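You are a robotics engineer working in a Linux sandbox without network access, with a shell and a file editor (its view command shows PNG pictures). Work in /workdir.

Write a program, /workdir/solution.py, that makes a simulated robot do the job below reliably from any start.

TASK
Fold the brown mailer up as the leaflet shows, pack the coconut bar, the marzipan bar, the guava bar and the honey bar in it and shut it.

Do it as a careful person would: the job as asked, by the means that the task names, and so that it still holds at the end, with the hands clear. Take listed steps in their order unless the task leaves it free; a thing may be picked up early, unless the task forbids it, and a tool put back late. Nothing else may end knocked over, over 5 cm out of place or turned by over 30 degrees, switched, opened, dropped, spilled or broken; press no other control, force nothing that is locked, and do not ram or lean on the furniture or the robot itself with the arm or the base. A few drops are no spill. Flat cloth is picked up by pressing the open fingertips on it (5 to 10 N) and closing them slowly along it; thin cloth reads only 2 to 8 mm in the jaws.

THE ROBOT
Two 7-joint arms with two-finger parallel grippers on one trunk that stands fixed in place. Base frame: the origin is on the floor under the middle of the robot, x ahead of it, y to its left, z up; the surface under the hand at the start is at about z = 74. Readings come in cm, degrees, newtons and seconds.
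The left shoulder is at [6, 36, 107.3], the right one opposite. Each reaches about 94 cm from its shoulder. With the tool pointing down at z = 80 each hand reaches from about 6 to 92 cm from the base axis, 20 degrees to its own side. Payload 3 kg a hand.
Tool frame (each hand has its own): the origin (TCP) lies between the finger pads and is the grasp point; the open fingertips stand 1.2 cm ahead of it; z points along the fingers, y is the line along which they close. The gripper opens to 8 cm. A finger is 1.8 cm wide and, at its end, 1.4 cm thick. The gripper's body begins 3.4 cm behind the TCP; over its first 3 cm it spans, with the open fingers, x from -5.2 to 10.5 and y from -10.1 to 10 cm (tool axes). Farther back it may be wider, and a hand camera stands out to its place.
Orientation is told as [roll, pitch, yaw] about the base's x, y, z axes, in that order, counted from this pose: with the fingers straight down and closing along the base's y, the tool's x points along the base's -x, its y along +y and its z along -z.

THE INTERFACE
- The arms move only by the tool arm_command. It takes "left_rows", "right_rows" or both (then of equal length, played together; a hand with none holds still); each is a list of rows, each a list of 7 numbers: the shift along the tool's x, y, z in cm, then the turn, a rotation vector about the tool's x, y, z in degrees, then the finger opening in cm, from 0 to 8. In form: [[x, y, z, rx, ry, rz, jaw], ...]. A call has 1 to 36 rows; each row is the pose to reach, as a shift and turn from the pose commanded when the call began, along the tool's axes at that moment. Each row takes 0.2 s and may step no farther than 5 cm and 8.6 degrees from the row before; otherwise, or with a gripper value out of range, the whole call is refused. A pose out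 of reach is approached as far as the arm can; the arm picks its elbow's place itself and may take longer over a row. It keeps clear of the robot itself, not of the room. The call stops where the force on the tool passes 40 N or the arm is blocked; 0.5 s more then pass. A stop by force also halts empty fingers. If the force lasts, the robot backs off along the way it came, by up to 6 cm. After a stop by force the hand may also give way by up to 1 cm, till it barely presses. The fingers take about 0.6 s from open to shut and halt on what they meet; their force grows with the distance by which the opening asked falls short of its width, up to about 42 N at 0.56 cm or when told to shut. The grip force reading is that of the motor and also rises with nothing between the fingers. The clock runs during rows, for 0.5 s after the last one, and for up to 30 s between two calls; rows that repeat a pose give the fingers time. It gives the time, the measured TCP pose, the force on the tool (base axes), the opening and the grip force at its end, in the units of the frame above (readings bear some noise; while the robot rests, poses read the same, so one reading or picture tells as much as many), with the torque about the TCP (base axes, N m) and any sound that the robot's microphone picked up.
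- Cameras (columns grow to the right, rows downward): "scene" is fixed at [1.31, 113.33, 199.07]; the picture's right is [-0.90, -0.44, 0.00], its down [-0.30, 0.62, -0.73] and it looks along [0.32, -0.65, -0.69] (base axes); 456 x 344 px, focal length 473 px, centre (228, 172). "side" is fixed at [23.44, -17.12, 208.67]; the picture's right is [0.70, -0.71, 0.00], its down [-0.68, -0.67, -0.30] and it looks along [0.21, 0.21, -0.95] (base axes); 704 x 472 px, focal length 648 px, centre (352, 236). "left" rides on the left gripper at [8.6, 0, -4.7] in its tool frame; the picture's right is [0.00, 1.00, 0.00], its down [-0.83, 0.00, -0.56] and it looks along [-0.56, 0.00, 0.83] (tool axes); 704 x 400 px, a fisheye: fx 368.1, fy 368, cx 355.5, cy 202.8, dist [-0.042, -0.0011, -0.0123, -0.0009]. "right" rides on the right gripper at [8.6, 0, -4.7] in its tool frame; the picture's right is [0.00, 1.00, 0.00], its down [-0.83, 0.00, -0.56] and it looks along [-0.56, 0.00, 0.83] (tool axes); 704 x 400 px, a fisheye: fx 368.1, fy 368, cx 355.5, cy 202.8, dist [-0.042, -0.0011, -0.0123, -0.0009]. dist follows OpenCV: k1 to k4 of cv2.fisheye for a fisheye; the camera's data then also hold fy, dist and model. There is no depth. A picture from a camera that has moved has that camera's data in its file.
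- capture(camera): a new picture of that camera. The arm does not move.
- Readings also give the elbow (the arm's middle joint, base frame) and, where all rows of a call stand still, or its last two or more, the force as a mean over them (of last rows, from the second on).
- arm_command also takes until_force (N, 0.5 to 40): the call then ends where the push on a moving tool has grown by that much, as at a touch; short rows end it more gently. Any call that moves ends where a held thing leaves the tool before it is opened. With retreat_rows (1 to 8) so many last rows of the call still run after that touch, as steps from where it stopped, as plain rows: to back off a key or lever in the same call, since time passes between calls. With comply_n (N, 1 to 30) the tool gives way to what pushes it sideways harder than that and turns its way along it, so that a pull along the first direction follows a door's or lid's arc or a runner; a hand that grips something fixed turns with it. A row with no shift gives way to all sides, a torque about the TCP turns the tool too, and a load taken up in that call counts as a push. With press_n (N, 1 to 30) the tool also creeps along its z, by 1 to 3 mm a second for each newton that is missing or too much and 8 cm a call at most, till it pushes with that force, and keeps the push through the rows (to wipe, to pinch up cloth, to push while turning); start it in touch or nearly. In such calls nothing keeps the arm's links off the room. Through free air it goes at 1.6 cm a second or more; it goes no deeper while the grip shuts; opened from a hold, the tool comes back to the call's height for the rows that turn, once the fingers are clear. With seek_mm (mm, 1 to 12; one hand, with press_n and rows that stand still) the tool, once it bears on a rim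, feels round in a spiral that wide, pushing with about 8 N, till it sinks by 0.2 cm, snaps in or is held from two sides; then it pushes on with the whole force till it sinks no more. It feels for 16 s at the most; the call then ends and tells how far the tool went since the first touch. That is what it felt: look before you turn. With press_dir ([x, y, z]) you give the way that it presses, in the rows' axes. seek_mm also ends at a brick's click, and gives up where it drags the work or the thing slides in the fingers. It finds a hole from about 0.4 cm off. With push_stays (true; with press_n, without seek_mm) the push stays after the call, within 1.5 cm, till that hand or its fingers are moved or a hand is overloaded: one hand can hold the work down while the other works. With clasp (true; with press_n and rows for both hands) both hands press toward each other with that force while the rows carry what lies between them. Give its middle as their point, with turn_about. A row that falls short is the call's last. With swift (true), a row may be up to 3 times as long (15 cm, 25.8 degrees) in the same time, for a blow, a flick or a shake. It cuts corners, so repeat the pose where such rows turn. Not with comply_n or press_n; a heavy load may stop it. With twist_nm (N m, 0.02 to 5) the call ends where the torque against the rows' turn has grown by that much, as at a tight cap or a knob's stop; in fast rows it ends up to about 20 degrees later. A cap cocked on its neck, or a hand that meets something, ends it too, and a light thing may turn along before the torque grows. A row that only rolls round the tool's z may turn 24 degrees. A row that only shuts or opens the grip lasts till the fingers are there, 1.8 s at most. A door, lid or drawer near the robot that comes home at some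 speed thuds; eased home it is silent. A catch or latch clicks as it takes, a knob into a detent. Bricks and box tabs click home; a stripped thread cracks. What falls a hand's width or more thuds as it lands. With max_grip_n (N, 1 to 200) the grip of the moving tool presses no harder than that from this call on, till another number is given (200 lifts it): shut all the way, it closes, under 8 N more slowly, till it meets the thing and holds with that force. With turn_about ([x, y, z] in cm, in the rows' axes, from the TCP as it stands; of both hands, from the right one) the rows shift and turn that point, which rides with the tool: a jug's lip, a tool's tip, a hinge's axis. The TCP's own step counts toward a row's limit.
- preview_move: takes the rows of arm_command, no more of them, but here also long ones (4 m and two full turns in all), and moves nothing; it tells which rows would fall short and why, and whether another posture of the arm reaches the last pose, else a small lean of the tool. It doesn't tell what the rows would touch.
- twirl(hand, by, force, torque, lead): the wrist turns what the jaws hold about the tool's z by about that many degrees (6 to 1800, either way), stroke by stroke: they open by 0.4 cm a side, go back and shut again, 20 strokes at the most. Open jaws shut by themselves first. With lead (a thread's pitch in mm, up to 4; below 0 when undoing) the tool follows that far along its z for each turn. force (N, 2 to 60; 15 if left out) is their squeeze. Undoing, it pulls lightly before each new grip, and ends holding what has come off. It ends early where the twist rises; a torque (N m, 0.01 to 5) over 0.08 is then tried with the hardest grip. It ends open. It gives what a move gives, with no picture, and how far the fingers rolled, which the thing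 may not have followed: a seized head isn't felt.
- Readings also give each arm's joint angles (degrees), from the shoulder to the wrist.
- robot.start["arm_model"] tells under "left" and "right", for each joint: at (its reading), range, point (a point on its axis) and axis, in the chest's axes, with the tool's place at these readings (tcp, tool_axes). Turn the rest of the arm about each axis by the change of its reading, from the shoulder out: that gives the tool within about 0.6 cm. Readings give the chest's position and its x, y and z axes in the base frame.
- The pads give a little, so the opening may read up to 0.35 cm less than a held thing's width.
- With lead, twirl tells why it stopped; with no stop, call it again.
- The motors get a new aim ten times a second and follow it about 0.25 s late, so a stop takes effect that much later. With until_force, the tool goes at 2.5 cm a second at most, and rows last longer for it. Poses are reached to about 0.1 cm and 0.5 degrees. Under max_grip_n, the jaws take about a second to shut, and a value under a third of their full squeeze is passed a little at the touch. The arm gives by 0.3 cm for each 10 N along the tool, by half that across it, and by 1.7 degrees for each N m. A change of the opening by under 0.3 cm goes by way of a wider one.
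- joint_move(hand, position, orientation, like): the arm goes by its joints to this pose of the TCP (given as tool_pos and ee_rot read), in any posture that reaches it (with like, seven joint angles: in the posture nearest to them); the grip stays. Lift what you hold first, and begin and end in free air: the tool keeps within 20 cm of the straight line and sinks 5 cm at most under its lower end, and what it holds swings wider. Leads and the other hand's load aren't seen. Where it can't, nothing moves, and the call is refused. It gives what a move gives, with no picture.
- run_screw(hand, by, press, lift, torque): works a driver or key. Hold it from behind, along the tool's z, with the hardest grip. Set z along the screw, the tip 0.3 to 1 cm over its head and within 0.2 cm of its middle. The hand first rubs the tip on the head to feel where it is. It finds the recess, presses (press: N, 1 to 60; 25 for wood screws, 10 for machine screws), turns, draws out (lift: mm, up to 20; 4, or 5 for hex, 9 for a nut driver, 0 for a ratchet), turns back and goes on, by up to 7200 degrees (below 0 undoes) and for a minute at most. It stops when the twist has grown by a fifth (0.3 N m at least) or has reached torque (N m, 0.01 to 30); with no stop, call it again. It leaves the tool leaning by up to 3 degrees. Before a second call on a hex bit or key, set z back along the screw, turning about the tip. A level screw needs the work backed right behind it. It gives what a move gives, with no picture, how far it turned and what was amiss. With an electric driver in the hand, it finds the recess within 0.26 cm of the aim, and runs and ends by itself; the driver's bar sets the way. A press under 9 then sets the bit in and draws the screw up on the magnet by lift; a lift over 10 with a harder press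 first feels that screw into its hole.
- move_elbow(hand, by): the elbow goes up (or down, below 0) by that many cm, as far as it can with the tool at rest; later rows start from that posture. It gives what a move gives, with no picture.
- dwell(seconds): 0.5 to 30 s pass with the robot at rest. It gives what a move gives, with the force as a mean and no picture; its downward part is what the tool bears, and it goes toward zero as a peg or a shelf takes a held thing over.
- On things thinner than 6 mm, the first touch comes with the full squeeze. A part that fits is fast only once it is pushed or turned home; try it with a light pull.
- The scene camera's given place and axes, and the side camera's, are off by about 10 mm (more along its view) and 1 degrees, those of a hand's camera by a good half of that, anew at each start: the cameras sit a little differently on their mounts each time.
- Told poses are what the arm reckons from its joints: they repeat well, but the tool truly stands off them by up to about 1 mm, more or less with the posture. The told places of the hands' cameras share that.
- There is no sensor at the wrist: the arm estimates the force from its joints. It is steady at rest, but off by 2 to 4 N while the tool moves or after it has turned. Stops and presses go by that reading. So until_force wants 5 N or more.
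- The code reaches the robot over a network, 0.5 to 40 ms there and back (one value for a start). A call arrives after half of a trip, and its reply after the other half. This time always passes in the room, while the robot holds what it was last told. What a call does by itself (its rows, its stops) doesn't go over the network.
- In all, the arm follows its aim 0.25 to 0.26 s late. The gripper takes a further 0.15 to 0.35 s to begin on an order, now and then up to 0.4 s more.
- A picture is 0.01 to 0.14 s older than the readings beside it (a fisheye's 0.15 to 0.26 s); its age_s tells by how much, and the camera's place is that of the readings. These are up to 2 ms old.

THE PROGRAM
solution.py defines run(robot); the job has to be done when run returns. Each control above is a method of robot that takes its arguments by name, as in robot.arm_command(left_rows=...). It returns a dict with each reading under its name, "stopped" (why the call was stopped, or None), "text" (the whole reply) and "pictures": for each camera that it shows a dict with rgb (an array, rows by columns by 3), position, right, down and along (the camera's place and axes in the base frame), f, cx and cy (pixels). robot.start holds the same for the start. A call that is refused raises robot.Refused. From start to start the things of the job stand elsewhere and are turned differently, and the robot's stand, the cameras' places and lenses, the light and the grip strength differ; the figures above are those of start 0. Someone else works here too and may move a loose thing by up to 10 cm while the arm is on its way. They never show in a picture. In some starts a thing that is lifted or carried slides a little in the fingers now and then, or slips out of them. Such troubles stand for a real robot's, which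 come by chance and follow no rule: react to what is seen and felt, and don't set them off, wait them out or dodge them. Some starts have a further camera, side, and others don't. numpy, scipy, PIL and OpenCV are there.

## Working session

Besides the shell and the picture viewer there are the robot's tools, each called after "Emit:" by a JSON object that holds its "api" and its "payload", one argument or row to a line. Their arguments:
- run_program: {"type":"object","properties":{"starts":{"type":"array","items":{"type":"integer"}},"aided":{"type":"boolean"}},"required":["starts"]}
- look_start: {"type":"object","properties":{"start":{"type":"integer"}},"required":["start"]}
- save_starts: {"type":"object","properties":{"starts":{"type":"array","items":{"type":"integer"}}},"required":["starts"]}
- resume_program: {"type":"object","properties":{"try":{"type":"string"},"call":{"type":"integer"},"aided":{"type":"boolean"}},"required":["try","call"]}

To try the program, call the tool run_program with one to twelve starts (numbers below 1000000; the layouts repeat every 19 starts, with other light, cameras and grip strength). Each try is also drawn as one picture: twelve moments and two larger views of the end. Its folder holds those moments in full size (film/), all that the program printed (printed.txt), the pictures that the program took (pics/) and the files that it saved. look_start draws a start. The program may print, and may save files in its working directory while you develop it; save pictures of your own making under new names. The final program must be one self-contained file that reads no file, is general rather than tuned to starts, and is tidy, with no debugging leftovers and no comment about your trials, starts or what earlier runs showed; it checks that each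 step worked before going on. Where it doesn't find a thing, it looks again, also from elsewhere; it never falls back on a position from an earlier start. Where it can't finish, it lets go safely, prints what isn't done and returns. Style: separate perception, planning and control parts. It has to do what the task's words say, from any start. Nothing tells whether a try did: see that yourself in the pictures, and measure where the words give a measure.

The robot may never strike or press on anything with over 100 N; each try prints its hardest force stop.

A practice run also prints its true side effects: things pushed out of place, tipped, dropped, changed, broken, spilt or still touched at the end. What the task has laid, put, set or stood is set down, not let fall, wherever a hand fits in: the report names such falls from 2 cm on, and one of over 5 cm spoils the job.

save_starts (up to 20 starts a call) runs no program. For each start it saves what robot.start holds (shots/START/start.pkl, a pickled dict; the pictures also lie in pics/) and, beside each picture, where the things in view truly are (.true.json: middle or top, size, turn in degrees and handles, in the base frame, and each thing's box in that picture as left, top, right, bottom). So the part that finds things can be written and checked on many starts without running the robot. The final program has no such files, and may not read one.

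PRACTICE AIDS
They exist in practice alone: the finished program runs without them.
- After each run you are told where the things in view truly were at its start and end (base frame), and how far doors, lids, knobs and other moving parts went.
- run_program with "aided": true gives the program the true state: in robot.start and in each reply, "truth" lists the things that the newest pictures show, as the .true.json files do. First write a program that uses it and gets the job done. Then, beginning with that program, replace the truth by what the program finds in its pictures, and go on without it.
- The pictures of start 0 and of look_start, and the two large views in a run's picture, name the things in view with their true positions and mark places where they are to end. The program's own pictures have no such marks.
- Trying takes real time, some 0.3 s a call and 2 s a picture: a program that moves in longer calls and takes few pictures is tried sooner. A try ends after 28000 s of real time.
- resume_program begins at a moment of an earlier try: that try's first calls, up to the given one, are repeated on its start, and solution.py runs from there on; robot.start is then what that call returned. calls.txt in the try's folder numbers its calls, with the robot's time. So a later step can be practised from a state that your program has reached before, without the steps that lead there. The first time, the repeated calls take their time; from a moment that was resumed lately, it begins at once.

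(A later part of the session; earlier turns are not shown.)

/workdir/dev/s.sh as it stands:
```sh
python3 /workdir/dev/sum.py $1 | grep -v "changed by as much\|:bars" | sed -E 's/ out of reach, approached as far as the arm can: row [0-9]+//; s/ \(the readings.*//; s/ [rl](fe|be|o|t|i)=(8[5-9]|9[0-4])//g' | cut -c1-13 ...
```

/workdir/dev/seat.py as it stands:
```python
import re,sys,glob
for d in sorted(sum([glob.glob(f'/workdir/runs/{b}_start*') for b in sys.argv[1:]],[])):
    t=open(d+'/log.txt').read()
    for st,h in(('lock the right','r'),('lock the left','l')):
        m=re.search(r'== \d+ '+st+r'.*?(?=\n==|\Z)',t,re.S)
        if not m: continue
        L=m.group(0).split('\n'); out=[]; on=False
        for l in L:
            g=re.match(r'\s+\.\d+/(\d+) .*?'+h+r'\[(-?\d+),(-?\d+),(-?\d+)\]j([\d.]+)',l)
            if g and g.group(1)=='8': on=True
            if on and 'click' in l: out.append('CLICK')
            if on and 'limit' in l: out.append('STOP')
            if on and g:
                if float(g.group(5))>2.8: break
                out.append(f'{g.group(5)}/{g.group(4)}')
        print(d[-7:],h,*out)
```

Emit:
{"api": "run_program", "payload": {
  "starts": [104,106,107,108,110,111,112,113,114,116],
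  "aided": true
}}

```text
start 104: the program ran to its end; ended at 721 s after 385 calls; force stops 0; side effects: none; picture: runs/067_start104/film.png
truly, at the start (base frame, cm): brown mailer middle [43.7, -5.3, 74.1], turned -124.0 degrees; coconut bar middle [40.2, 16.8, 74.8], turned -13.0 degrees; brown mailer inside top [44.0, -5.5, 74.3], turned -124.0 degrees; marzipan bar middle [69.1, 21.7, 74.8], turned 66.0 degrees; guava bar middle [36.6, -29.4, 74.8], turned -3.0 degrees; honey bar middle [67.3, -27.9, 74.8], turned -25.0 degrees; brown mailer right lid wing middle [50.3, -22.5, 74.1], turned to 0.0 degrees (shut 90.0, open 0.0); brown mailer tuck flap middle [61.9, -17.8, 74.1], turned to -0.0 degrees (shut 90.0, open 0.0); brown mailer lid middle [56.1, -13.8, 74.1], turned to -0.0 degrees (shut 90.0, open 0.0); brown mailer right back ear middle [43.2, -19.2, 74.1], turned to 0.0 degrees (shut 90.0, open 0.0); brown mailer back wall middle [50.0, -9.6, 74.1], turned to -0.0 degrees (shut 90.0, open 0.0); brown mailer left lid wing middle [62.1, -5.2, 74.1], turned to 0.0 degrees (shut 90.0, open 0.0); brown mailer right outer wall middle [36.7, -15.4, 74.1], turned to -0.0 degrees (shut 90.0, open 0.0); brown mailer right wall top middle [35.1, -17.7, 74.1], turned to 0.0 degrees (shut 90.0, open 0.0); brown mailer right inner wall middle [33.6, -19.9, 74.1], turned to 0.0 degrees (shut 90.0, open 0.0); brown mailer left back ear middle [56.5, 0.1, 74.1], turned to 0.0 degrees (shut 90.0, open 0.0)
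truly, at the end (base frame, cm): brown mailer middle [46.7, 0.2, 74.1], turned -88.0 degrees; coconut bar middle [45.4, 5.8, 75.1], turned 2.0 degrees; brown mailer inside top [47.1, 0.2, 74.3], turned -88.0 degrees; marzipan bar middle [45.6, 1.9, 75.1], turned -178.0 degrees; guava bar middle [46.0, -5.5, 75.1], turned 2.0 degrees; brown mailer left wall top middle [46.3, 9.7, 79.1], turned to 89.6 degrees (shut 90.0, open 0.0); brown mailer right wall top middle [47.1, -9.3, 79.0], turned to 90.8 degrees (shut 90.0, open 0.0); brown mailer left front ear middle [43.1, 9.6, 76.7], turned to 89.4 degrees (shut 90.0, open 0.0); brown mailer right front ear middle [43.9, -9.4, 76.7], turned to 89.4 degrees (shut 90.0, open 0.0); brown mailer left outer wall middle [46.3, 10.0, 76.6], turned to 89.4 degrees (shut 90.0, open 0.0); brown mailer right outer wall middle [47.1, -9.7, 76.6], turned to 89.4 degrees (shut 90.0, open 0.0); brown mailer left lid wing middle [46.6, 8.8, 77.1], turned to 92.9 degrees (shut 90.0, open 0.0); brown mailer right lid wing middle [47.3, -8.4, 77.1], turned to 93.5 degrees (shut 90.0, open 0.0); brown mailer left inner wall middle [46.3, 9.3, 76.7], turned to 89.5 degrees (shut 90.0, open 0.0); brown mailer right inner wall middle [47.1, -8.9, 76.7], turned to 88.4 degrees (shut 90.0, open 0.0); brown mailer right back ear middle [50.1, -9.2, 76.5], turned to 89.4 degrees (shut 90.0, open 0.0)
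truly, parts that move: brown mailer right lid wing turns from 90 (shut) to 0 (open) degrees: 0 at the start, 0 to 172 on the way, 93.5 at the end; brown mailer tuck flap turns from 90 (shut) to 0 (open) degrees: -0 at the start, -0 to 104.4 on the way, 85.3 at the end; brown mailer lid turns from 90 (shut) to 0 (open) degrees: -0 at the start, -0.5 to 93.6 on the way, 93.6 at the end; brown mailer right back ear turns from 90 (shut) to 0 (open) degrees: 0 at the start, -1.4 to 155.3 on the way, 89.4 at the end; brown mailer back wall turns from 90 (shut) to 0 (open) degrees: -0 at the start, -0 to 89.1 on the way, 89 at the end; brown mailer left lid wing turns from 90 (shut) to 0 (open) degrees: 0 at the start, 0 to 172 on the way, 92.9 at the end; brown mailer right outer wall turns from 90 (shut) to 0 (open) degrees: -0 at the start, -0 to 90.4 on the way, 89.4 at the end; brown mailer right wall top turns from 90 (shut) to 0 (open) degrees: 0 at the start, 0 to 98.8 on the way, 90.8 at the end

start 106: the program ran to its end; ended at 743 s after 395 calls; force stops 1, the hardest at 40 N; side effects: none; picture: runs/067_start106/film.png
truly, at the start (base frame, cm): brown mailer middle [44.6, -1.1, 74.1], turned -79.0 degrees; coconut bar middle [41.9, 29.4, 74.8], turned 19.0 degrees; brown mailer inside top [45.0, -1.0, 74.3], turned -79.0 degrees; marzipan bar middle [51.6, 22.3, 74.8], turned 94.0 degrees; guava bar middle [47.1, -39.5, 74.8], turned -54.0 degrees; honey bar middle [61.6, -23.1, 74.8], turned 65.0 degrees; brown mailer left lid wing middle [57.4, 12.1, 74.1], turned to 0.0 degrees (shut 90.0, open 0.0); brown mailer left back ear middle [49.7, 11.9, 74.1], turned to 0.0 degrees (shut 90.0, open 0.0); brown mailer lid middle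 [59.4, 1.9, 74.1], turned to -0.0 degrees (shut 90.0, open 0.0); brown mailer tuck flap middle [66.3, 3.2, 74.1], turned to -0.0 degrees (shut 90.0, open 0.0); brown mailer left inner wall middle [41.1, 16.4, 74.1], turned to 0.0 degrees (shut 90.0, open 0.0); brown mailer left wall top middle [41.7, 13.7, 74.1], turned to 0.0 degrees (shut 90.0, open 0.0); brown mailer left outer wall middle [42.2, 11.0, 74.1], turned to -0.0 degrees (shut 90.0, open 0.0); brown mailer back wall middle [52.1, 0.4, 74.1], turned to -0.0 degrees (shut 90.0, open 0.0); leaflet middle [81.4, 0.3, 87.3], turned -96.0 degrees; brown mailer right inner wall middle [48.1, -18.5, 74.1], turned to 0.0 degrees (shut 90.0, open 0.0)
truly, at the end (base frame, cm): brown mailer middle [46.5, -0.2, 74.1], turned -88.0 degrees; coconut bar middle [45.3, 5.3, 75.1], turned 1.0 degrees; brown mailer inside top [46.9, -0.2, 74.3], turned -88.0 degrees; marzipan bar middle [45.5, 1.5, 75.1], turned -178.0 degrees; guava bar middle [45.8, -6.0, 75.1], turned -178.0 degrees; brown mailer left wall top middle [46.2, 9.3, 79.1], turned to 89.5 degrees (shut 90.0, open 0.0); brown mailer right wall top middle [46.8, -9.7, 79.1], turned to 89.4 degrees (shut 90.0, open 0.0); brown mailer left front ear middle [43.0, 9.2, 76.7], turned to 89.4 degrees (shut 90.0, open 0.0); brown mailer right front ear middle [43.6, -9.8, 76.7], turned to 89.4 degrees (shut 90.0, open 0.0); brown mailer right outer wall middle [46.8, -10.0, 76.6], turned to 89.4 degrees (shut 90.0, open 0.0); brown mailer left outer wall middle [46.2, 9.7, 76.6], turned to 89.4 degrees (shut 90.0, open 0.0); brown mailer left inner wall middle [46.3, 9.0, 76.7], turned to 89.6 degrees (shut 90.0, open 0.0); brown mailer left lid wing middle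 [46.6, 8.4, 77.1], turned to 92.4 degrees (shut 90.0, open 0.0); brown mailer right inner wall middle [46.8, -9.3, 76.7], turned to 89.7 degrees (shut 90.0, open 0.0); brown mailer right lid wing middle [47.1, -8.8, 77.1], turned to 93.2 degrees (shut 90.0, open 0.0); brown mailer right back ear middle [49.8, -9.6, 76.5], turned to 89.4 degrees (shut 90.0, open 0.0)
truly, parts that move: brown mailer left lid wing turns from 90 (shut) to 0 (open) degrees: 0 at the start, 0 to 172 on the way, 92.4 at the end; brown mailer left back ear turns from 90 (shut) to 0 (open) degrees: 0 at the start, -1.8 to 155.1 on the way, 89.4 at the end; brown mailer lid turns from 90 (shut) to 0 (open) degrees: -0 at the start, -0.3 to 94.5 on the way, 94.4 at the end; brown mailer tuck flap turns from 90 (shut) to 0 (open) degrees: -0 at the start, -0 to 97.8 on the way, 84.4 at the end; brown mailer left inner wall turns from 90 (shut) to 0 (open) degrees: 0 at the start, 0 to 111.2 on the way, 89.6 at the end; brown mailer left wall top turns from 90 (shut) to 0 (open) degrees: 0 at the start, -0.6 to 97.4 on the way, 89.5 at the end; brown mailer left outer wall turns from 90 (shut) to 0 (open) degrees: -0 at the start, -0.1 to 90.2 on the way, 89.4 at the end; brown mailer back wall turns from 90 (shut) to 0 (open) degrees: -0 at the start, -0 to 88.4 on the way, 88.2 at the end

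start 107: the program ran to its end; ended at 715 s after 377 calls; force stops 1, the hardest at 40 N; side effects: none; picture: runs/067_start107/film.png
truly, at the start (base frame, cm): brown mailer middle [41.6, 1.6, 74.1], turned -72.0 degrees; coconut bar middle [41.4, 32.1, 74.8], turned -51.0 degrees; brown mailer inside top [42.0, 1.8, 74.3], turned -72.0 degrees; marzipan bar middle [46.3, 24.1, 74.8], turned 15.0 degrees; guava bar middle [32.7, -29.9, 74.8], turned -153.0 degrees; honey bar middle [55.9, -33.8, 74.8], turned -10.0 degrees; brown mailer right inner wall middle [46.9, -15.3, 74.1], turned to 0.0 degrees (shut 90.0, open 0.0); brown mailer right wall top middle [46.1, -12.8, 74.1], turned to 0.0 degrees (shut 90.0, open 0.0); brown mailer right outer wall middle [45.3, -10.1, 74.1], turned to -0.0 degrees (shut 90.0, open 0.0); brown mailer right back ear middle [52.2, -7.3, 74.1], turned to 0.0 degrees (shut 90.0, open 0.0); brown mailer left lid wing middle [52.9, 16.2, 74.1], turned to 0.0 degrees (shut 90.0, open 0.0); brown mailer right front ear middle [38.0, -11.8, 74.1], turned to -0.0 degrees (shut 90.0, open 0.0); brown mailer left back ear middle [45.2, 15.0, 74.1], turned to 0.0 degrees (shut 90.0, open 0.0); brown mailer right lid wing middle [59.2, -3.8, 74.1], turned to 0.0 degrees (shut 90.0, open 0.0); brown mailer lid middle [55.9, 6.2, 74.1], turned to -0.0 degrees (shut 90.0, open 0.0); brown mailer back wall middle [48.8, 3.9, 74.1], turned to -0.0 degrees (shut 90.0, open 0.0)
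truly, at the end (base frame, cm): brown mailer middle [46.2, -0.7, 74.1], turned -90.0 degrees; coconut bar middle [45.6, 4.7, 75.1], turned -1.0 degrees; brown mailer inside top [46.6, -0.7, 74.3], turned -90.0 degrees; marzipan bar middle [45.5, 1.0, 75.1], turned 0.0 degrees; brown mailer left wall top middle [46.2, 8.8, 79.1], turned to 90.4 degrees (shut 90.0, open 0.0); brown mailer right wall top middle [46.2, -10.3, 79.0], turned to 92.2 degrees (shut 90.0, open 0.0); brown mailer left front ear middle [43.1, 8.8, 76.7], turned to 89.4 degrees (shut 90.0, open 0.0); brown mailer right front ear middle [43.1, -10.2, 76.7], turned to 89.4 degrees (shut 90.0, open 0.0); brown mailer left outer wall middle [46.2, 9.1, 76.6], turned to 89.4 degrees (shut 90.0, open 0.0); brown mailer right outer wall middle [46.2, -10.6, 76.6], turned to 89.4 degrees (shut 90.0, open 0.0); brown mailer left lid wing middle [46.4, 7.9, 77.1], turned to 93.9 degrees (shut 90.0, open 0.0); brown mailer left inner wall middle [46.2, 8.4, 76.7], turned to 88.7 degrees (shut 90.0, open 0.0); brown mailer right lid wing middle [46.4, -9.3, 77.1], turned to 93.2 degrees (shut 90.0, open 0.0); brown mailer right inner wall middle [46.2, -9.9, 76.7], turned to 87.0 degrees (shut 90.0, open 0.0); brown mailer left back ear middle [49.2, 8.8, 76.5], turned to 89.4 degrees (shut 90.0, open 0.0); brown mailer right back ear middle [49.2, -10.2, 76.5], turned to 89.4 degrees (shut 90.0, open 0.0)
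truly, parts that move: brown mailer right inner wall turns from 90 (shut) to 0 (open) degrees: 0 at the start, 0 to 110.7 on the way, 87 at the end; brown mailer right wall top turns from 90 (shut) to 0 (open) degrees: 0 at the start, 0 to 98.2 on the way, 92.2 at the end; brown mailer right outer wall turns from 90 (shut) to 0 (open) degrees: -0 at the start, -0 to 90.5 on the way, 89.4 at the end; brown mailer right back ear turns from 90 (shut) to 0 (open) degrees: 0 at the start, -1.4 to 156 on the way, 89.4 at the end; brown mailer left lid wing turns from 90 (shut) to 0 (open) degrees: 0 at the start, 0 to 172 on the way, 93.9 at the end; brown mailer right front ear turns from 90 (shut) to 0 (open) degrees: -0 at the start, -0 to 162.6 on the way, 89.4 at the end; brown mailer left back ear turns from 90 (shut) to 0 (open) degrees: 0 at the start, -2.3 to 157.3 on the way, 89.4 at the end; brown mailer right lid wing turns from 90 (shut) to 0 (open) degrees: 0 at the start, 0 to 172 on the way, 93.2 at the end

start 108: the program ran to its end; ended at 719 s after 389 calls; force stops 0; side effects: none; picture: runs/067_start108/film.png
truly, at the start (base frame, cm): brown mailer middle [50.4, 0.3, 74.1], turned 167.0 degrees; coconut bar middle [42.6, 27.5, 74.8], turned 174.0 degrees; brown mailer inside top [50.3, -0.1, 74.3], turned 167.0 degrees; marzipan bar middle [42.2, 34.1, 74.8], turned -175.0 degrees; guava bar middle [63.4, -31.7, 74.8], turned 122.0 degrees; honey bar middle [41.0, -35.0, 74.8], turned -14.0 degrees; brown mailer left lid wing middle [57.3, -16.8, 74.1], turned to 0.0 degrees (shut 90.0, open 0.0); brown mailer tuck flap middle [45.5, -21.3, 74.1], turned to -0.0 degrees (shut 90.0, open 0.0); brown mailer lid middle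 [47.1, -14.4, 74.1], turned to -0.0 degrees (shut 90.0, open 0.0); brown mailer left back ear middle [60.2, -9.6, 74.1], turned to 0.0 degrees (shut 90.0, open 0.0); brown mailer front wall middle [52.0, 7.7, 74.1], turned to 0.0 degrees (shut 90.0, open 0.0); brown mailer right front ear middle [40.6, 10.1, 74.1], turned to -0.0 degrees (shut 90.0, open 0.0); brown mailer back wall middle [48.7, -7.2, 74.1], turned to -0.0 degrees (shut 90.0, open 0.0); brown mailer left front ear middle [63.4, 5.0, 74.1], turned to -0.0 degrees (shut 90.0, open 0.0); brown mailer left wall top middle [65.1, -3.0, 74.1], turned to 0.0 degrees (shut 90.0, open 0.0); brown mailer left inner wall middle [67.7, -3.6, 74.1], turned to 0.0 degrees (shut 90.0, open 0.0)
truly, at the end (base frame, cm): brown mailer middle [46.8, 0.3, 74.1], turned -90.0 degrees; coconut bar middle [45.5, 5.8, 75.1], turned 180.0 degrees; brown mailer inside top [47.2, 0.3, 74.3], turned -90.0 degrees; marzipan bar middle [45.6, 1.9, 75.1], turned -180.0 degrees; guava bar middle [45.8, -5.6, 75.1], turned 0.0 degrees; honey bar middle [45.7, -1.9, 75.1], turned 0.0 degrees; brown mailer left wall top middle [46.8, 9.8, 79.1], turned to 89.4 degrees (shut 90.0, open 0.0); brown mailer right wall top middle [46.8, -9.2, 79.1], turned to 89.1 degrees (shut 90.0, open 0.0); brown mailer left front ear middle [43.6, 9.8, 76.7], turned to 89.3 degrees (shut 90.0, open 0.0); brown mailer right front ear middle [43.5, -9.2, 76.7], turned to 89.3 degrees (shut 90.0, open 0.0); brown mailer left outer wall middle [46.8, 10.2, 76.6], turned to 89.4 degrees (shut 90.0, open 0.0); brown mailer right outer wall middle [46.8, -9.5, 76.6], turned to 89.4 degrees (shut 90.0, open 0.0); brown mailer left inner wall middle [46.8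, 9.5, 76.7], turned to 89.8 degrees (shut 90.0, open 0.0); brown mailer left lid wing middle [47.1, 8.9, 77.1], turned to 93.1 degrees (shut 90.0, open 0.0); brown mailer right inner wall middle [46.8, -8.8, 76.7], turned to 90.1 degrees (shut 90.0, open 0.0); brown mailer right lid wing middle [47.1, -8.3, 77.1], turned to 93.2 degrees (shut 90.0, open 0.0)
truly, parts that move: brown mailer left lid wing turns from 90 (shut) to 0 (open) degrees: 0 at the start, 0 to 172 on the way, 93.1 at the end; brown mailer tuck flap turns from 90 (shut) to 0 (open) degrees: -0 at the start, -0 to 97.5 on the way, 84.1 at the end; brown mailer lid turns from 90 (shut) to 0 (open) degrees: -0 at the start, -0.2 to 94.6 on the way, 94.6 at the end; brown mailer left back ear turns from 90 (shut) to 0 (open) degrees: 0 at the start, -2.8 to 152.3 on the way, 89.4 at the end; brown mailer front wall turns from 90 (shut) to 0 (open) degrees: 0 at the start, 0 to 102.5 on the way, 83.5 at the end; brown mailer right front ear turns from 90 (shut) to 0 (open) degrees: -0 at the start, -0 to 162.8 on the way, 89.3 at the end; brown mailer back wall turns from 90 (shut) to 0 (open) degrees: -0 at the start, -0.1 to 88.3 on the way, 88 at the end; brown mailer left front ear turns from 90 (shut) to 0 (open) degrees: -0 at the start, -0 to 165.5 on the way, 89.3 at the end

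start 110: the program ran to its end; ended at 745 s after 408 calls; force stops 2, the hardest at 40 N; side effects: none; picture: runs/067_start110/film.png
truly, at the start (base frame, cm): brown mailer middle [49.3, -9.1, 74.1], turned 163.0 degrees; coconut bar middle [34.8, 14.3, 74.8], turned 128.0 degrees; brown mailer inside top [49.2, -9.5, 74.3], turned 163.0 degrees; marzipan bar middle [50.1, 32.2, 74.8], turned 33.0 degrees; guava bar middle [65.2, -25.5, 74.8], turned 35.0 degrees; honey bar middle [37.0, -39.2, 74.8], turned -133.0 degrees; brown mailer front wall middle [51.5, -1.9, 74.1], turned to 0.0 degrees (shut 90.0, open 0.0); brown mailer left front ear middle [62.7, -5.3, 74.1], turned to -0.0 degrees (shut 90.0, open 0.0); brown mailer left lid wing middle [55.0, -26.6, 74.1], turned to 0.0 degrees (shut 90.0, open 0.0); brown mailer right front ear middle [40.3, 1.4, 74.1], turned to -0.0 degrees (shut 90.0, open 0.0); brown mailer tuck flap middle [42.9, -30.3, 74.1], turned to -0.0 degrees (shut 90.0, open 0.0); brown mailer lid middle [45.0, -23.5, 74.1], turned to -0.0 degrees (shut 90.0, open 0.0); brown mailer left back ear middle [58.4, -19.6, 74.1], turned to 0.0 degrees (shut 90.0, open 0.0); brown mailer left outer wall middle [61.1, -12.7, 74.1], turned to -0.0 degrees (shut 90.0, open 0.0); brown mailer left wall top middle [63.8, -13.5, 74.1], turned to 0.0 degrees (shut 90.0, open 0.0); brown mailer back wall middle [47.1, -16.4, 74.1], turned to -0.0 degrees (shut 90.0, open 0.0)
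truly, at the end (base frame, cm): brown mailer middle [45.9, 0.4, 74.1], turned -88.0 degrees; coconut bar middle [44.6, 6.1, 75.1], turned -178.0 degrees; brown mailer inside top [46.3, 0.4, 74.3], turned -88.0 degrees; marzipan bar middle [44.8, 2.1, 75.1], turned 2.0 degrees; guava bar middle [45.3, -5.3, 75.1], turned 1.0 degrees; honey bar middle [44.9, -1.6, 75.1], turned -178.0 degrees; brown mailer left wall top middle [45.6, 9.9, 79.1], turned to 89.7 degrees (shut 90.0, open 0.0); brown mailer right wall top middle [46.3, -9.1, 79.0], turned to 92.7 degrees (shut 90.0, open 0.0); brown mailer left front ear middle [42.4, 9.8, 76.7], turned to 89.4 degrees (shut 90.0, open 0.0); brown mailer right front ear middle [43.1, -9.2, 76.7], turned to 89.4 degrees (shut 90.0, open 0.0); brown mailer left outer wall middle [45.6, 10.2, 76.6], turned to 89.4 degrees (shut 90.0, open 0.0); brown mailer right outer wall middle [46.3, -9.5, 76.6], turned to 89.4 degrees (shut 90.0, open 0.0); brown mailer left lid wing middle [45.7, 9.0, 77.1], turned to 93.3 degrees (shut 90.0, open 0.0); brown mailer left inner wall middle [45.6, 9.5, 76.7], turned to 89.5 degrees (shut 90.0, open 0.0); brown mailer right lid wing middle [46.4, -8.2, 77.1], turned to 93.5 degrees (shut 90.0, open 0.0); brown mailer right inner wall middle [46.2, -8.8, 76.6], turned to 86.5 degrees (shut 90.0, open 0.0)
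truly, parts that move: brown mailer front wall turns from 90 (shut) to 0 (open) degrees: 0 at the start, 0 to 97.9 on the way, 84.1 at the end; brown mailer left front ear turns from 90 (shut) to 0 (open) degrees: -0 at the start, -0 to 163.9 on the way, 89.4 at the end; brown mailer left lid wing turns from 90 (shut) to 0 (open) degrees: 0 at the start, 0 to 172 on the way, 93.3 at the end; brown mailer right front ear turns from 90 (shut) to 0 (open) degrees: -0 at the start, -0 to 166 on the way, 89.4 at the end; brown mailer tuck flap turns from 90 (shut) to 0 (open) degrees: -0 at the start, -0 to 102.1 on the way, 86.4 at the end; brown mailer lid turns from 90 (shut) to 0 (open) degrees: -0 at the start, -0.9 to 92.7 on the way, 92.6 at the end; brown mailer left back ear turns from 90 (shut) to 0 (open) degrees: 0 at the start, -3.1 to 154.7 on the way, 89.4 at the end; brown mailer left outer wall turns from 90 (shut) to 0 (open) degrees: -0 at the start, -0 to 90 on the way, 89.4 at the end

start 111: the program ran to its end; ended at 781 s after 406 calls; force stops 0; side effects: none; picture: runs/067_start111/film.png
truly, at the start (base frame, cm): brown mailer middle [39.9, -3.6, 74.1], turned -33.0 degrees; coconut bar middle [32.7, 22.7, 74.8], turned -132.0 degrees; brown mailer inside top [40.1, -3.3, 74.3], turned -33.0 degrees; marzipan bar middle [64.5, 25.0, 74.8], turned -175.0 degrees; guava bar middle [45.0, -50.2, 74.8], turned -98.0 degrees; honey bar middle [45.5, -23.9, 74.8], turned 11.0 degrees; brown mailer right lid wing middle [56.9, 3.5, 74.1], turned to 0.0 degrees (shut 90.0, open 0.0); brown mailer tuck flap middle [51.8, 15.0, 74.1], turned to -0.0 degrees (shut 90.0, open 0.0); brown mailer right front ear middle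 [45.8, -16.2, 74.1], turned to -0.0 degrees (shut 90.0, open 0.0); brown mailer lid middle [48.0, 9.0, 74.1], turned to -0.0 degrees (shut 90.0, open 0.0); brown mailer right inner wall middle [54.9, -13.2, 74.1], turned to 0.0 degrees (shut 90.0, open 0.0); brown mailer right wall top middle [52.6, -11.8, 74.1], turned to 0.0 degrees (shut 90.0, open 0.0); brown mailer right back ear middle [53.8, -3.7, 74.1], turned to 0.0 degrees (shut 90.0, open 0.0); brown mailer right outer wall middle [50.3, -10.3, 74.1], turned to -0.0 degrees (shut 90.0, open 0.0); brown mailer front wall middle [35.8, -10.0, 74.1], turned to 0.0 degrees (shut 90.0, open 0.0); brown mailer back wall middle [44.0, 2.8, 74.1], turned to -0.0 degrees (shut 90.0, open 0.0)
truly, at the end (base frame, cm): brown mailer middle [46.6, -0.3, 74.1], turned -92.0 degrees; coconut bar middle [45.9, 5.3, 75.1], turned -3.0 degrees; brown mailer inside top [47.0, -0.3, 74.3], turned -92.0 degrees; marzipan bar middle [45.7, 1.4, 75.1], turned 177.0 degrees; guava bar middle [45.4, -6.0, 75.1], turned 178.0 degrees; brown mailer left wall top middle [47.0, 9.2, 79.0], turned to 90.7 degrees (shut 90.0, open 0.0); brown mailer right wall top middle [46.3, -9.8, 79.1], turned to 90.4 degrees (shut 90.0, open 0.0); brown mailer left front ear middle [43.8, 9.4, 76.7], turned to 89.4 degrees (shut 90.0, open 0.0); brown mailer right front ear middle [43.1, -9.7, 76.7], turned to 89.4 degrees (shut 90.0, open 0.0); brown mailer left outer wall middle [47.0, 9.6, 76.6], turned to 89.4 degrees (shut 90.0, open 0.0); brown mailer right outer wall middle [46.2, -10.1, 76.6], turned to 89.4 degrees (shut 90.0, open 0.0); brown mailer left inner wall middle [47.0, 8.9, 76.7], turned to 88.4 degrees (shut 90.0, open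 0.0); brown mailer right inner wall middle [46.3, -9.4, 76.7], turned to 88.7 degrees (shut 90.0, open 0.0); brown mailer left lid wing middle [47.2, 8.2, 77.1], turned to 95.9 degrees (shut 90.0, open 0.0); brown mailer right lid wing middle [46.6, -8.7, 77.1], turned to 100.8 degrees (shut 90.0, open 0.0); brown mailer left back ear middle [50.0, 9.1, 76.5], turned to 89.4 degrees (shut 90.0, open 0.0)
truly, parts that move: brown mailer right lid wing turns from 90 (shut) to 0 (open) degrees: 0 at the start, 0 to 172 on the way, 100.8 at the end; brown mailer tuck flap turns from 90 (shut) to 0 (open) degrees: -0 at the start, -0 to 95.7 on the way, 84.5 at the end; brown mailer right front ear turns from 90 (shut) to 0 (open) degrees: -0 at the start, -0 to 164.7 on the way, 89.4 at the end; brown mailer lid turns from 90 (shut) to 0 (open) degrees: -0 at the start, -0.2 to 94.3 on the way, 94.3 at the end; brown mailer right inner wall turns from 90 (shut) to 0 (open) degrees: 0 at the start, 0 to 109.8 on the way, 88.7 at the end; brown mailer right wall top turns from 90 (shut) to 0 (open) degrees: 0 at the start, 0 to 98.9 on the way, 90.4 at the end; brown mailer right back ear turns from 90 (shut) to 0 (open) degrees: 0 at the start, -1.4 to 154.3 on the way, 89.4 at the end; brown mailer right outer wall turns from 90 (shut) to 0 (open) degrees: -0 at the start, -0.1 to 90.5 on the way, 89.4 at the end

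start 112: the program ran to its end; ended at 820 s after 443 calls; force stops 3, the hardest at 40 N; side effects: none; picture: runs/067_start112/film.png
truly, at the start (base frame, cm): brown mailer middle [67.2, -23.5, 74.1], turned 52.0 degrees; coconut bar middle [68.9, 12.0, 74.8], turned -151.0 degrees; brown mailer inside top [66.9, -23.3, 74.3], turned 52.0 degrees; marzipan bar middle [59.5, 8.7, 74.8], turned -178.0 degrees; guava bar middle [50.2, -42.6, 74.8], turned -112.0 degrees; honey bar middle [45.8, -34.3, 74.8], turned 19.0 degrees; brown mailer left inner wall middle [56.1, -37.4, 74.1], turned to 0.0 degrees (shut 90.0, open 0.0); brown mailer left wall top middle [57.8, -35.3, 74.1], turned to 0.0 degrees (shut 90.0, open 0.0); brown mailer left outer wall middle [59.5, -33.1, 74.1], turned to -0.0 degrees (shut 90.0, open 0.0); brown mailer left back ear middle [54.0, -28.0, 74.1], turned to 0.0 degrees (shut 90.0, open 0.0); brown mailer tuck flap middle [49.9, -9.7, 74.1], turned to -0.0 degrees (shut 90.0, open 0.0); brown mailer left front ear middle [65.7, -37.3, 74.1], turned to -0.0 degrees (shut 90.0, open 0.0); brown mailer right lid wing middle [61.8, -5.9, 74.1], turned to 0.0 degrees (shut 90.0, open 0.0); brown mailer left lid wing middle [48.8, -22.3, 74.1], turned to 0.0 degrees (shut 90.0, open 0.0); brown mailer lid middle [55.4, -14.1, 74.1], turned to -0.0 degrees (shut 90.0, open 0.0); brown mailer right back ear middle [68.6, -9.7, 74.1], turned to 0.0 degrees (shut 90.0, open 0.0)
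truly, at the end (base frame, cm): brown mailer middle [49.0, 0.3, 74.1], turned -88.0 degrees; coconut bar middle [47.8, 5.8, 75.1], turned -178.0 degrees; marzipan bar middle [48.0, 2.1, 75.1], turned -179.0 degrees; guava bar middle [48.0, -5.5, 75.1], turned -178.0 degrees; honey bar middle [47.7, -1.7, 75.1], turned 2.0 degrees; brown mailer right wall top middle [49.3, -9.3, 79.1], turned to 88.7 degrees (shut 90.0, open 0.0); brown mailer left wall top middle [48.7, 9.8, 79.1], turned to 89.2 degrees (shut 90.0, open 0.0); brown mailer right front ear middle [46.1, -9.3, 76.7], turned to 89.3 degrees (shut 90.0, open 0.0); brown mailer left front ear middle [45.5, 9.7, 76.7], turned to 89.3 degrees (shut 90.0, open 0.0); brown mailer right outer wall middle [49.3, -9.6, 76.6], turned to 89.4 degrees (shut 90.0, open 0.0); brown mailer left outer wall middle [48.7, 10.1, 76.6], turned to 89.4 degrees (shut 90.0, open 0.0); brown mailer right inner wall middle [49.3, -8.9, 76.7], turned to 90.4 degrees (shut 90.0, open 0.0); brown mailer left inner wall middle [48.8, 9.4, 76.7], turned to 90.0 degrees (shut 90.0, open 0.0); brown mailer right lid wing middle [49.6, -8.4, 77.1], turned to 92.0 degrees (shut 90.0, open 0.0); brown mailer left lid wing middle [49.1, 8.9, 77.1], turned to 93.1 degrees (shut 90.0, open 0.0); brown mailer right back ear middle [52.4, -9.1, 76.6], turned to 89.4 degrees (shut 90.0, open 0.0)
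truly, parts that move: brown mailer left inner wall turns from 90 (shut) to 0 (open) degrees: 0 at the start, 0 to 110 on the way, 90 at the end; brown mailer left wall top turns from 90 (shut) to 0 (open) degrees: 0 at the start, -0.5 to 97.5 on the way, 89.2 at the end; brown mailer left outer wall turns from 90 (shut) to 0 (open) degrees: -0 at the start, -0 to 90.4 on the way, 89.4 at the end; brown mailer left back ear turns from 90 (shut) to 0 (open) degrees: 0 at the start, -2.5 to 154.4 on the way, 89.4 at the end; brown mailer tuck flap turns from 90 (shut) to 0 (open) degrees: -0 at the start, -0 to 97.7 on the way, 83.7 at the end; brown mailer left front ear turns from 90 (shut) to 0 (open) degrees: -0 at the start, -0 to 163.6 on the way, 89.3 at the end; brown mailer right lid wing turns from 90 (shut) to 0 (open) degrees: 0 at the start, 0 to 172 on the way, 92 at the end; brown mailer left lid wing turns from 90 (shut) to 0 (open) degrees: 0 at the start, 0 to 172 on the way, 93.1 at the end

start 113: the program ran to its end; ended at 772 s after 425 calls; force stops 2, the hardest at 40 N; side effects: none; picture: runs/067_start113/film.png
truly, at the start (base frame, cm): brown mailer middle [41.2, -14.4, 74.1], turned 128.0 degrees; coconut bar middle [45.3, 6.7, 74.8], turned -75.0 degrees; brown mailer inside top [40.9, -14.6, 74.3], turned 128.0 degrees; marzipan bar middle [50.2, 18.3, 74.8], turned -11.0 degrees; guava bar middle [34.7, -42.3, 74.8], turned 129.0 degrees; honey bar middle [65.1, -30.1, 74.8], turned -137.0 degrees; leaflet middle [80.1, -2.3, 87.3], turned -88.0 degrees; brown mailer left inner wall middle [52.1, -28.4, 74.1], turned to 0.0 degrees (shut 90.0, open 0.0); brown mailer left wall top middle [50.4, -26.3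, 74.1], turned to -0.0 degrees (shut 90.0, open 0.0); brown mailer left outer wall middle [48.7, -24.1, 74.1], turned to -0.0 degrees (shut 90.0, open 0.0); brown mailer left back ear middle [42.4, -28.2, 74.1], turned to 0.0 degrees (shut 90.0, open 0.0); brown mailer left front ear middle [54.2, -19.0, 74.1], turned to -0.0 degrees (shut 90.0, open 0.0); brown mailer left lid wing middle [35.6, -31.9, 74.1], turned to 0.0 degrees (shut 90.0, open 0.0); brown mailer right front ear middle [39.9, -0.5, 74.1], turned to -0.0 degrees (shut 90.0, open 0.0); brown mailer front wall middle [47.2, -9.7, 74.1], turned to 0.0 degrees (shut 90.0, open 0.0); brown mailer back wall middle [35.2, -19.0, 74.1], turned to -0.0 degrees (shut 90.0, open 0.0)
truly, at the end (base frame, cm): brown mailer middle [47.3, -0.3, 74.1], turned -90.0 degrees; coconut bar middle [46.1, 5.4, 75.1], turned -1.0 degrees; brown mailer inside top [47.7, -0.3, 74.3], turned -90.0 degrees; marzipan bar middle [46.2, 1.4, 75.1], turned 0.0 degrees; guava bar middle [46.5, -6.1, 75.1], turned -1.0 degrees; honey bar middle [46.4, -2.2, 75.1], turned -180.0 degrees; brown mailer left wall top middle [47.3, 9.2, 79.1], turned to 89.4 degrees (shut 90.0, open 0.0); brown mailer right wall top middle [47.3, -9.8, 79.1], turned to 90.4 degrees (shut 90.0, open 0.0); brown mailer left front ear middle [44.1, 9.2, 76.7], turned to 89.4 degrees (shut 90.0, open 0.0); brown mailer right front ear middle [44.1, -9.8, 76.7], turned to 89.4 degrees (shut 90.0, open 0.0); brown mailer left outer wall middle [47.3, 9.6, 76.6], turned to 89.4 degrees (shut 90.0, open 0.0); brown mailer right outer wall middle [47.3, -10.1, 76.6], turned to 89.4 degrees (shut 90.0, open 0.0); brown mailer left lid wing middle [47.5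, 8.3, 77.1], turned to 93.5 degrees (shut 90.0, open 0.0); brown mailer right lid wing middle [47.5, -8.9, 77.1], turned to 93.5 degrees (shut 90.0, open 0.0); brown mailer left inner wall middle [47.3, 8.9, 76.7], turned to 89.8 degrees (shut 90.0, open 0.0); brown mailer right inner wall middle [47.3, -9.4, 76.7], turned to 88.7 degrees (shut 90.0, open 0.0)
truly, parts that move: brown mailer left inner wall turns from 90 (shut) to 0 (open) degrees: 0 at the start, 0 to 107.8 on the way, 89.8 at the end; brown mailer left wall top turns from 90 (shut) to 0 (open) degrees: -0 at the start, -0.6 to 97.7 on the way, 89.4 at the end; brown mailer left outer wall turns from 90 (shut) to 0 (open) degrees: -0 at the start, -0.1 to 90.5 on the way, 89.4 at the end; brown mailer left back ear turns from 90 (shut) to 0 (open) degrees: 0 at the start, -2.5 to 155.5 on the way, 89.4 at the end; brown mailer left front ear turns from 90 (shut) to 0 (open) degrees: -0 at the start, -0 to 164.8 on the way, 89.4 at the end; brown mailer left lid wing turns from 90 (shut) to 0 (open) degrees: 0 at the start, 0 to 172 on the way, 93.5 at the end; brown mailer right front ear turns from 90 (shut) to 0 (open) degrees: -0 at the start, -0 to 163.9 on the way, 89.4 at the end; brown mailer front wall turns from 90 (shut) to 0 (open) degrees: 0 at the start, 0 to 102.5 on the way, 83.7 at the end

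start 114: the program ran to its end; ended at 693 s after 364 calls; force stops 0; side effects: none; picture: runs/067_start114/film.png
truly, at the start (base frame, cm): brown mailer middle [46.9, 7.0, 74.1], turned -70.0 degrees; coconut bar middle [59.1, 29.3, 74.8], turned 174.0 degrees; brown mailer inside top [47.3, 7.1, 74.3], turned -70.0 degrees; marzipan bar middle [47.0, 33.0, 74.8], turned 114.0 degrees; guava bar middle [51.0, -26.9, 74.8], turned 122.0 degrees; honey bar middle [74.7, -16.6, 74.8], turned -131.0 degrees; brown mailer left lid wing middle [57.5, 22.0, 74.1], turned to 0.0 degrees (shut 90.0, open 0.0); brown mailer left back ear middle [49.8, 20.5, 74.1], turned to 0.0 degrees (shut 90.0, open 0.0); brown mailer right inner wall middle [53.1, -9.7, 74.1], turned to 0.0 degrees (shut 90.0, open 0.0); brown mailer lid middle [61.0, 12.2, 74.1], turned to -0.0 degrees (shut 90.0, open 0.0); brown mailer tuck flap middle [67.6, 14.7, 74.1], turned to -0.0 degrees (shut 90.0, open 0.0); brown mailer right wall top middle [52.2, -7.2, 74.1], turned to 0.0 degrees (shut 90.0, open 0.0); brown mailer right front ear middle [44.0, -6.6, 74.1], turned to -0.0 degrees (shut 90.0, open 0.0); brown mailer right outer wall middle [51.2, -4.6, 74.1], turned to -0.0 degrees (shut 90.0, open 0.0); brown mailer back wall middle [54.0, 9.6, 74.1], turned to -0.0 degrees (shut 90.0, open 0.0); brown mailer left wall top middle [41.6, 21.1, 74.1], turned to 0.0 degrees (shut 90.0, open 0.0)
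truly, at the end (base frame, cm): brown mailer middle [46.4, 0.0, 74.1], turned -90.0 degrees; coconut bar middle [45.2, 5.6, 75.1], turned -180.0 degrees; brown mailer inside top [46.8, 0.0, 74.3], turned -90.0 degrees; marzipan bar middle [45.4, 1.7, 75.1], turned -180.0 degrees; honey bar middle [45.6, -1.9, 75.1], turned 180.0 degrees; brown mailer right wall top middle [46.4, -9.5, 79.0], turned to 92.2 degrees (shut 90.0, open 0.0); brown mailer left wall top middle [46.4, 9.5, 79.1], turned to 88.3 degrees (shut 90.0, open 0.0); brown mailer right front ear middle [43.2, -9.5, 76.7], turned to 89.4 degrees (shut 90.0, open 0.0); brown mailer left front ear middle [43.2, 9.5, 76.7], turned to 89.4 degrees (shut 90.0, open 0.0); brown mailer right outer wall middle [46.4, -9.9, 76.6], turned to 89.4 degrees (shut 90.0, open 0.0); brown mailer left outer wall middle [46.4, 9.8, 76.6], turned to 89.4 degrees (shut 90.0, open 0.0); brown mailer right lid wing middle [46.7, -8.6, 77.1], turned to 94.2 degrees (shut 90.0, open 0.0); brown mailer right inner wall middle [46.4, -9.2, 76.7], turned to 86.9 degrees (shut 90.0, open 0.0); brown mailer left inner wall middle [46.4, 9.1, 76.7], turned to 90.9 degrees (shut 90.0, open 0.0); brown mailer left lid wing middle [46.6, 8.6, 77.1], turned to 93.3 degrees (shut 90.0, open 0.0); brown mailer right back ear middle [49.4, -9.5, 76.5], turned to 89.4 degrees (shut 90.0, open 0.0)
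truly, parts that move: brown mailer left lid wing turns from 90 (shut) to 0 (open) degrees: 0 at the start, 0 to 172 on the way, 93.3 at the end; brown mailer left back ear turns from 90 (shut) to 0 (open) degrees: 0 at the start, -2.7 to 155.9 on the way, 89.4 at the end; brown mailer right inner wall turns from 90 (shut) to 0 (open) degrees: 0 at the start, 0 to 112.1 on the way, 86.9 at the end; brown mailer lid turns from 90 (shut) to 0 (open) degrees: -0 at the start, -0.2 to 94.1 on the way, 94 at the end; brown mailer tuck flap turns from 90 (shut) to 0 (open) degrees: -0 at the start, -0 to 98.3 on the way, 84.8 at the end; brown mailer right wall top turns from 90 (shut) to 0 (open) degrees: 0 at the start, 0 to 98.9 on the way, 92.2 at the end; brown mailer right front ear turns from 90 (shut) to 0 (open) degrees: -0 at the start, -0 to 163 on the way, 89.4 at the end; brown mailer right outer wall turns from 90 (shut) to 0 (open) degrees: -0 at the start, -0 to 90.5 on the way, 89.4 at the end

start 116: the program ran to its end; ended at 839 s after 463 calls; force stops 3, the hardest at 40 N; side effects: none; picture: runs/067_start116/film.png
truly, at the start (base frame, cm): brown mailer middle [41.3, -8.8, 74.1], turned 47.0 degrees; coconut bar middle [45.4, 18.2, 74.8], turned -131.0 degrees; brown mailer inside top [41.0, -8.5, 74.3], turned 47.0 degrees; marzipan bar middle [42.6, 32.0, 74.8], turned -54.0 degrees; guava bar middle [33.6, -31.0, 74.8], turned 166.0 degrees; honey bar middle [44.3, -29.1, 74.8], turned -20.0 degrees; brown mailer left front ear middle [38.9, -22.5, 74.1], turned to -0.0 degrees (shut 90.0, open 0.0); brown mailer right inner wall middle [53.3, 4.3, 74.1], turned to 0.0 degrees (shut 90.0, open 0.0); brown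 mailer right wall top middle [51.5, 2.3, 74.1], turned to -0.0 degrees (shut 90.0, open 0.0); brown mailer right outer wall middle [49.6, 0.3, 74.1], turned to -0.0 degrees (shut 90.0, open 0.0); brown mailer right back ear middle [43.7, 4.9, 74.1], turned to 0.0 degrees (shut 90.0, open 0.0); brown mailer front wall middle [46.9, -13.9, 74.1], turned to 0.0 degrees (shut 90.0, open 0.0); brown mailer left outer wall middle [33.0, -17.9, 74.1], turned to -0.0 degrees (shut 90.0, open 0.0); brown mailer left wall top middle [31.1, -19.9, 74.1], turned to 0.0 degrees (shut 90.0, open 0.0); brown mailer left inner wall middle [29.3, -21.9, 74.1], turned to 0.0 degrees (shut 90.0, open 0.0); brown mailer right front ear middle [54.7, -5.2, 74.1], turned to -0.0 degrees (shut 90.0, open 0.0)
truly, at the end (base frame, cm): brown mailer middle [45.7, -0.3, 74.1], turned -92.0 degrees; coconut bar middle [45.0, 5.4, 75.1], turned -2.0 degrees; brown mailer inside top [46.1, -0.3, 74.3], turned -92.0 degrees; guava bar middle [44.6, -5.8, 75.1], turned 177.0 degrees; honey bar middle [44.6, -2.2, 75.1], turned -2.0 degrees; brown mailer right wall top middle [45.4, -9.8, 79.1], turned to 90.2 degrees (shut 90.0, open 0.0); brown mailer left wall top middle [46.0, 9.2, 79.1], turned to 89.6 degrees (shut 90.0, open 0.0); brown mailer right front ear middle [42.2, -9.7, 76.7], turned to 89.4 degrees (shut 90.0, open 0.0); brown mailer left front ear middle [42.8, 9.3, 76.7], turned to 89.4 degrees (shut 90.0, open 0.0); brown mailer right outer wall middle [45.4, -10.2, 76.6], turned to 89.4 degrees (shut 90.0, open 0.0); brown mailer left outer wall middle [46.1, 9.5, 76.6], turned to 89.4 degrees (shut 90.0, open 0.0); brown mailer right lid wing middle [45.6, -8.9, 77.1],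 turned to 93.5 degrees (shut 90.0, open 0.0); brown mailer right inner wall middle [45.4, -9.5, 76.7], turned to 89.0 degrees (shut 90.0, open 0.0); brown mailer left lid wing middle [46.3, 8.3, 77.1], turned to 93.6 degrees (shut 90.0, open 0.0); brown mailer left inner wall middle [46.0, 8.8, 76.7], turned to 89.6 degrees (shut 90.0, open 0.0); brown mailer right back ear middle [48.4, -9.9, 76.5], turned to 89.4 degrees (shut 90.0, open 0.0)
truly, parts that move: brown mailer left front ear turns from 90 (shut) to 0 (open) degrees: -0 at the start, -1.3 to 163.6 on the way, 89.4 at the end; brown mailer right inner wall turns from 90 (shut) to 0 (open) degrees: 0 at the start, 0 to 110.3 on the way, 89 at the end; brown mailer right wall top turns from 90 (shut) to 0 (open) degrees: -0 at the start, -0 to 98.6 on the way, 90.2 at the end; brown mailer right outer wall turns from 90 (shut) to 0 (open) degrees: -0 at the start, -0 to 90.3 on the way, 89.4 at the end; brown mailer right back ear turns from 90 (shut) to 0 (open) degrees: 0 at the start, -1.4 to 151.5 on the way, 89.4 at the end; brown mailer front wall turns from 90 (shut) to 0 (open) degrees: 0 at the start, 0 to 98.6 on the way, 83.6 at the end; brown mailer left outer wall turns from 90 (shut) to 0 (open) degrees: -0 at the start, -0 to 90.1 on the way, 89.4 at the end; brown mailer left wall top turns from 90 (shut) to 0 (open) degrees: 0 at the start, -0.6 to 97.2 on the way, 89.6 at the end
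```

```bash
cd /workdir && sh dev/s.sh; python3 dev/seat.py 067 | awk '{printf "%s%s:%d ", substr($1,6),$2,(NF-3)/7}'
```

```text
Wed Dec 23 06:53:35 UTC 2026
#### 067_start104 L 9 reached end t 721.2
end:folds rw=94 T=85 L=94 B=89 lw=93 F=84
#### 067_start106 L 11 reached end t 742.9
9:!! 194 ['row 4 (left): LIMIT at 40 N']
end:folds lw=92 L=94 T=84 B=88 rw=93 F=84
#### 067_start107 L 12 reached end t 714.9
2:!! 55 ['row 9 (right): LIMIT at 40 N']
12:!! 251 ['row 9 (left): SLIP']
12:The marzipan bar slipped from the fingers.
12:Could not pack the marzipan bar: the bar is not in the box
end:folds lw=94 rw=93 L=93 B=89 F=84 T=86
#### 067_start108 L 13 reached end t 719.0
end:folds lw=93 T=84 L=95 F=84 B=88 rw=93
#### 067_start110 L 15 reached end t 744.6
2:!! 65 ['row 27 (left): LIMIT at 40 N']
2:!! 100 ['row 10 (right): LIMIT at 40 N']
end:folds F=84 lw=93 T=86 L=93 B=90 rw=94
#### 067_start111 L 16 reached end t 781.1
14:!! 311 ['row 11 (right): SLIP']
14:The honey bar slipped from the fingers.
14:Could not pack the honey bar: the bar is not in the box
end:folds rw=101 T=84 L=94 F=84 B=88 lw=96
#### 067_start112 L 17 reached end t 820.3
1:!! 17 ['row 9 (right): SLIP']
1:Could not put the honey bar aside: the bar slipped from the fingers
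2:!! 72 ['row 15 (right): LIMIT at 40 N']
2:!! 82 ['row 28 (right): LIMIT at 40 N']
2:!! 103 ['row 12 (left): LIMIT at 40 N']
end:folds T=84 rw=92 lw=93 L=95 B=88 F=84
#### 067_start113 L 18 reached end t 772.3
2:!! 43 ['row 22 (left): LIMIT at 40 N']
9:!! 244 ['row 3 (left): LIMIT at 40 N']
end:folds lw=94 F=84 B=89 L=93 T=86 rw=94
#### 067_start114 L 0 reached end t 693.2
end:folds lw=93 L=94 T=85 B=89 rw=94 F=84
#### 067_start116 L 2 reached end t 838.7
2:!! 58 ['row 4 (right): LIMIT at 40 N']
2:!! 90 ['row 10 (left): LIMIT at 40 N']
2:!! 134 ['row 9 (right): LIMIT at 40 N']
end:folds F=84 rw=94 L=94 T=85 lw=94 B=89
04r:1 04l:1 06r:3 06l:3 07r:1 07l:1 08r:1 08l:1 10r:1 10l:3 11r:1 11l:1 12r:1 12l:1 13r:1 13l:1 14r:2 14l:2 16r:2 16l:3 
```

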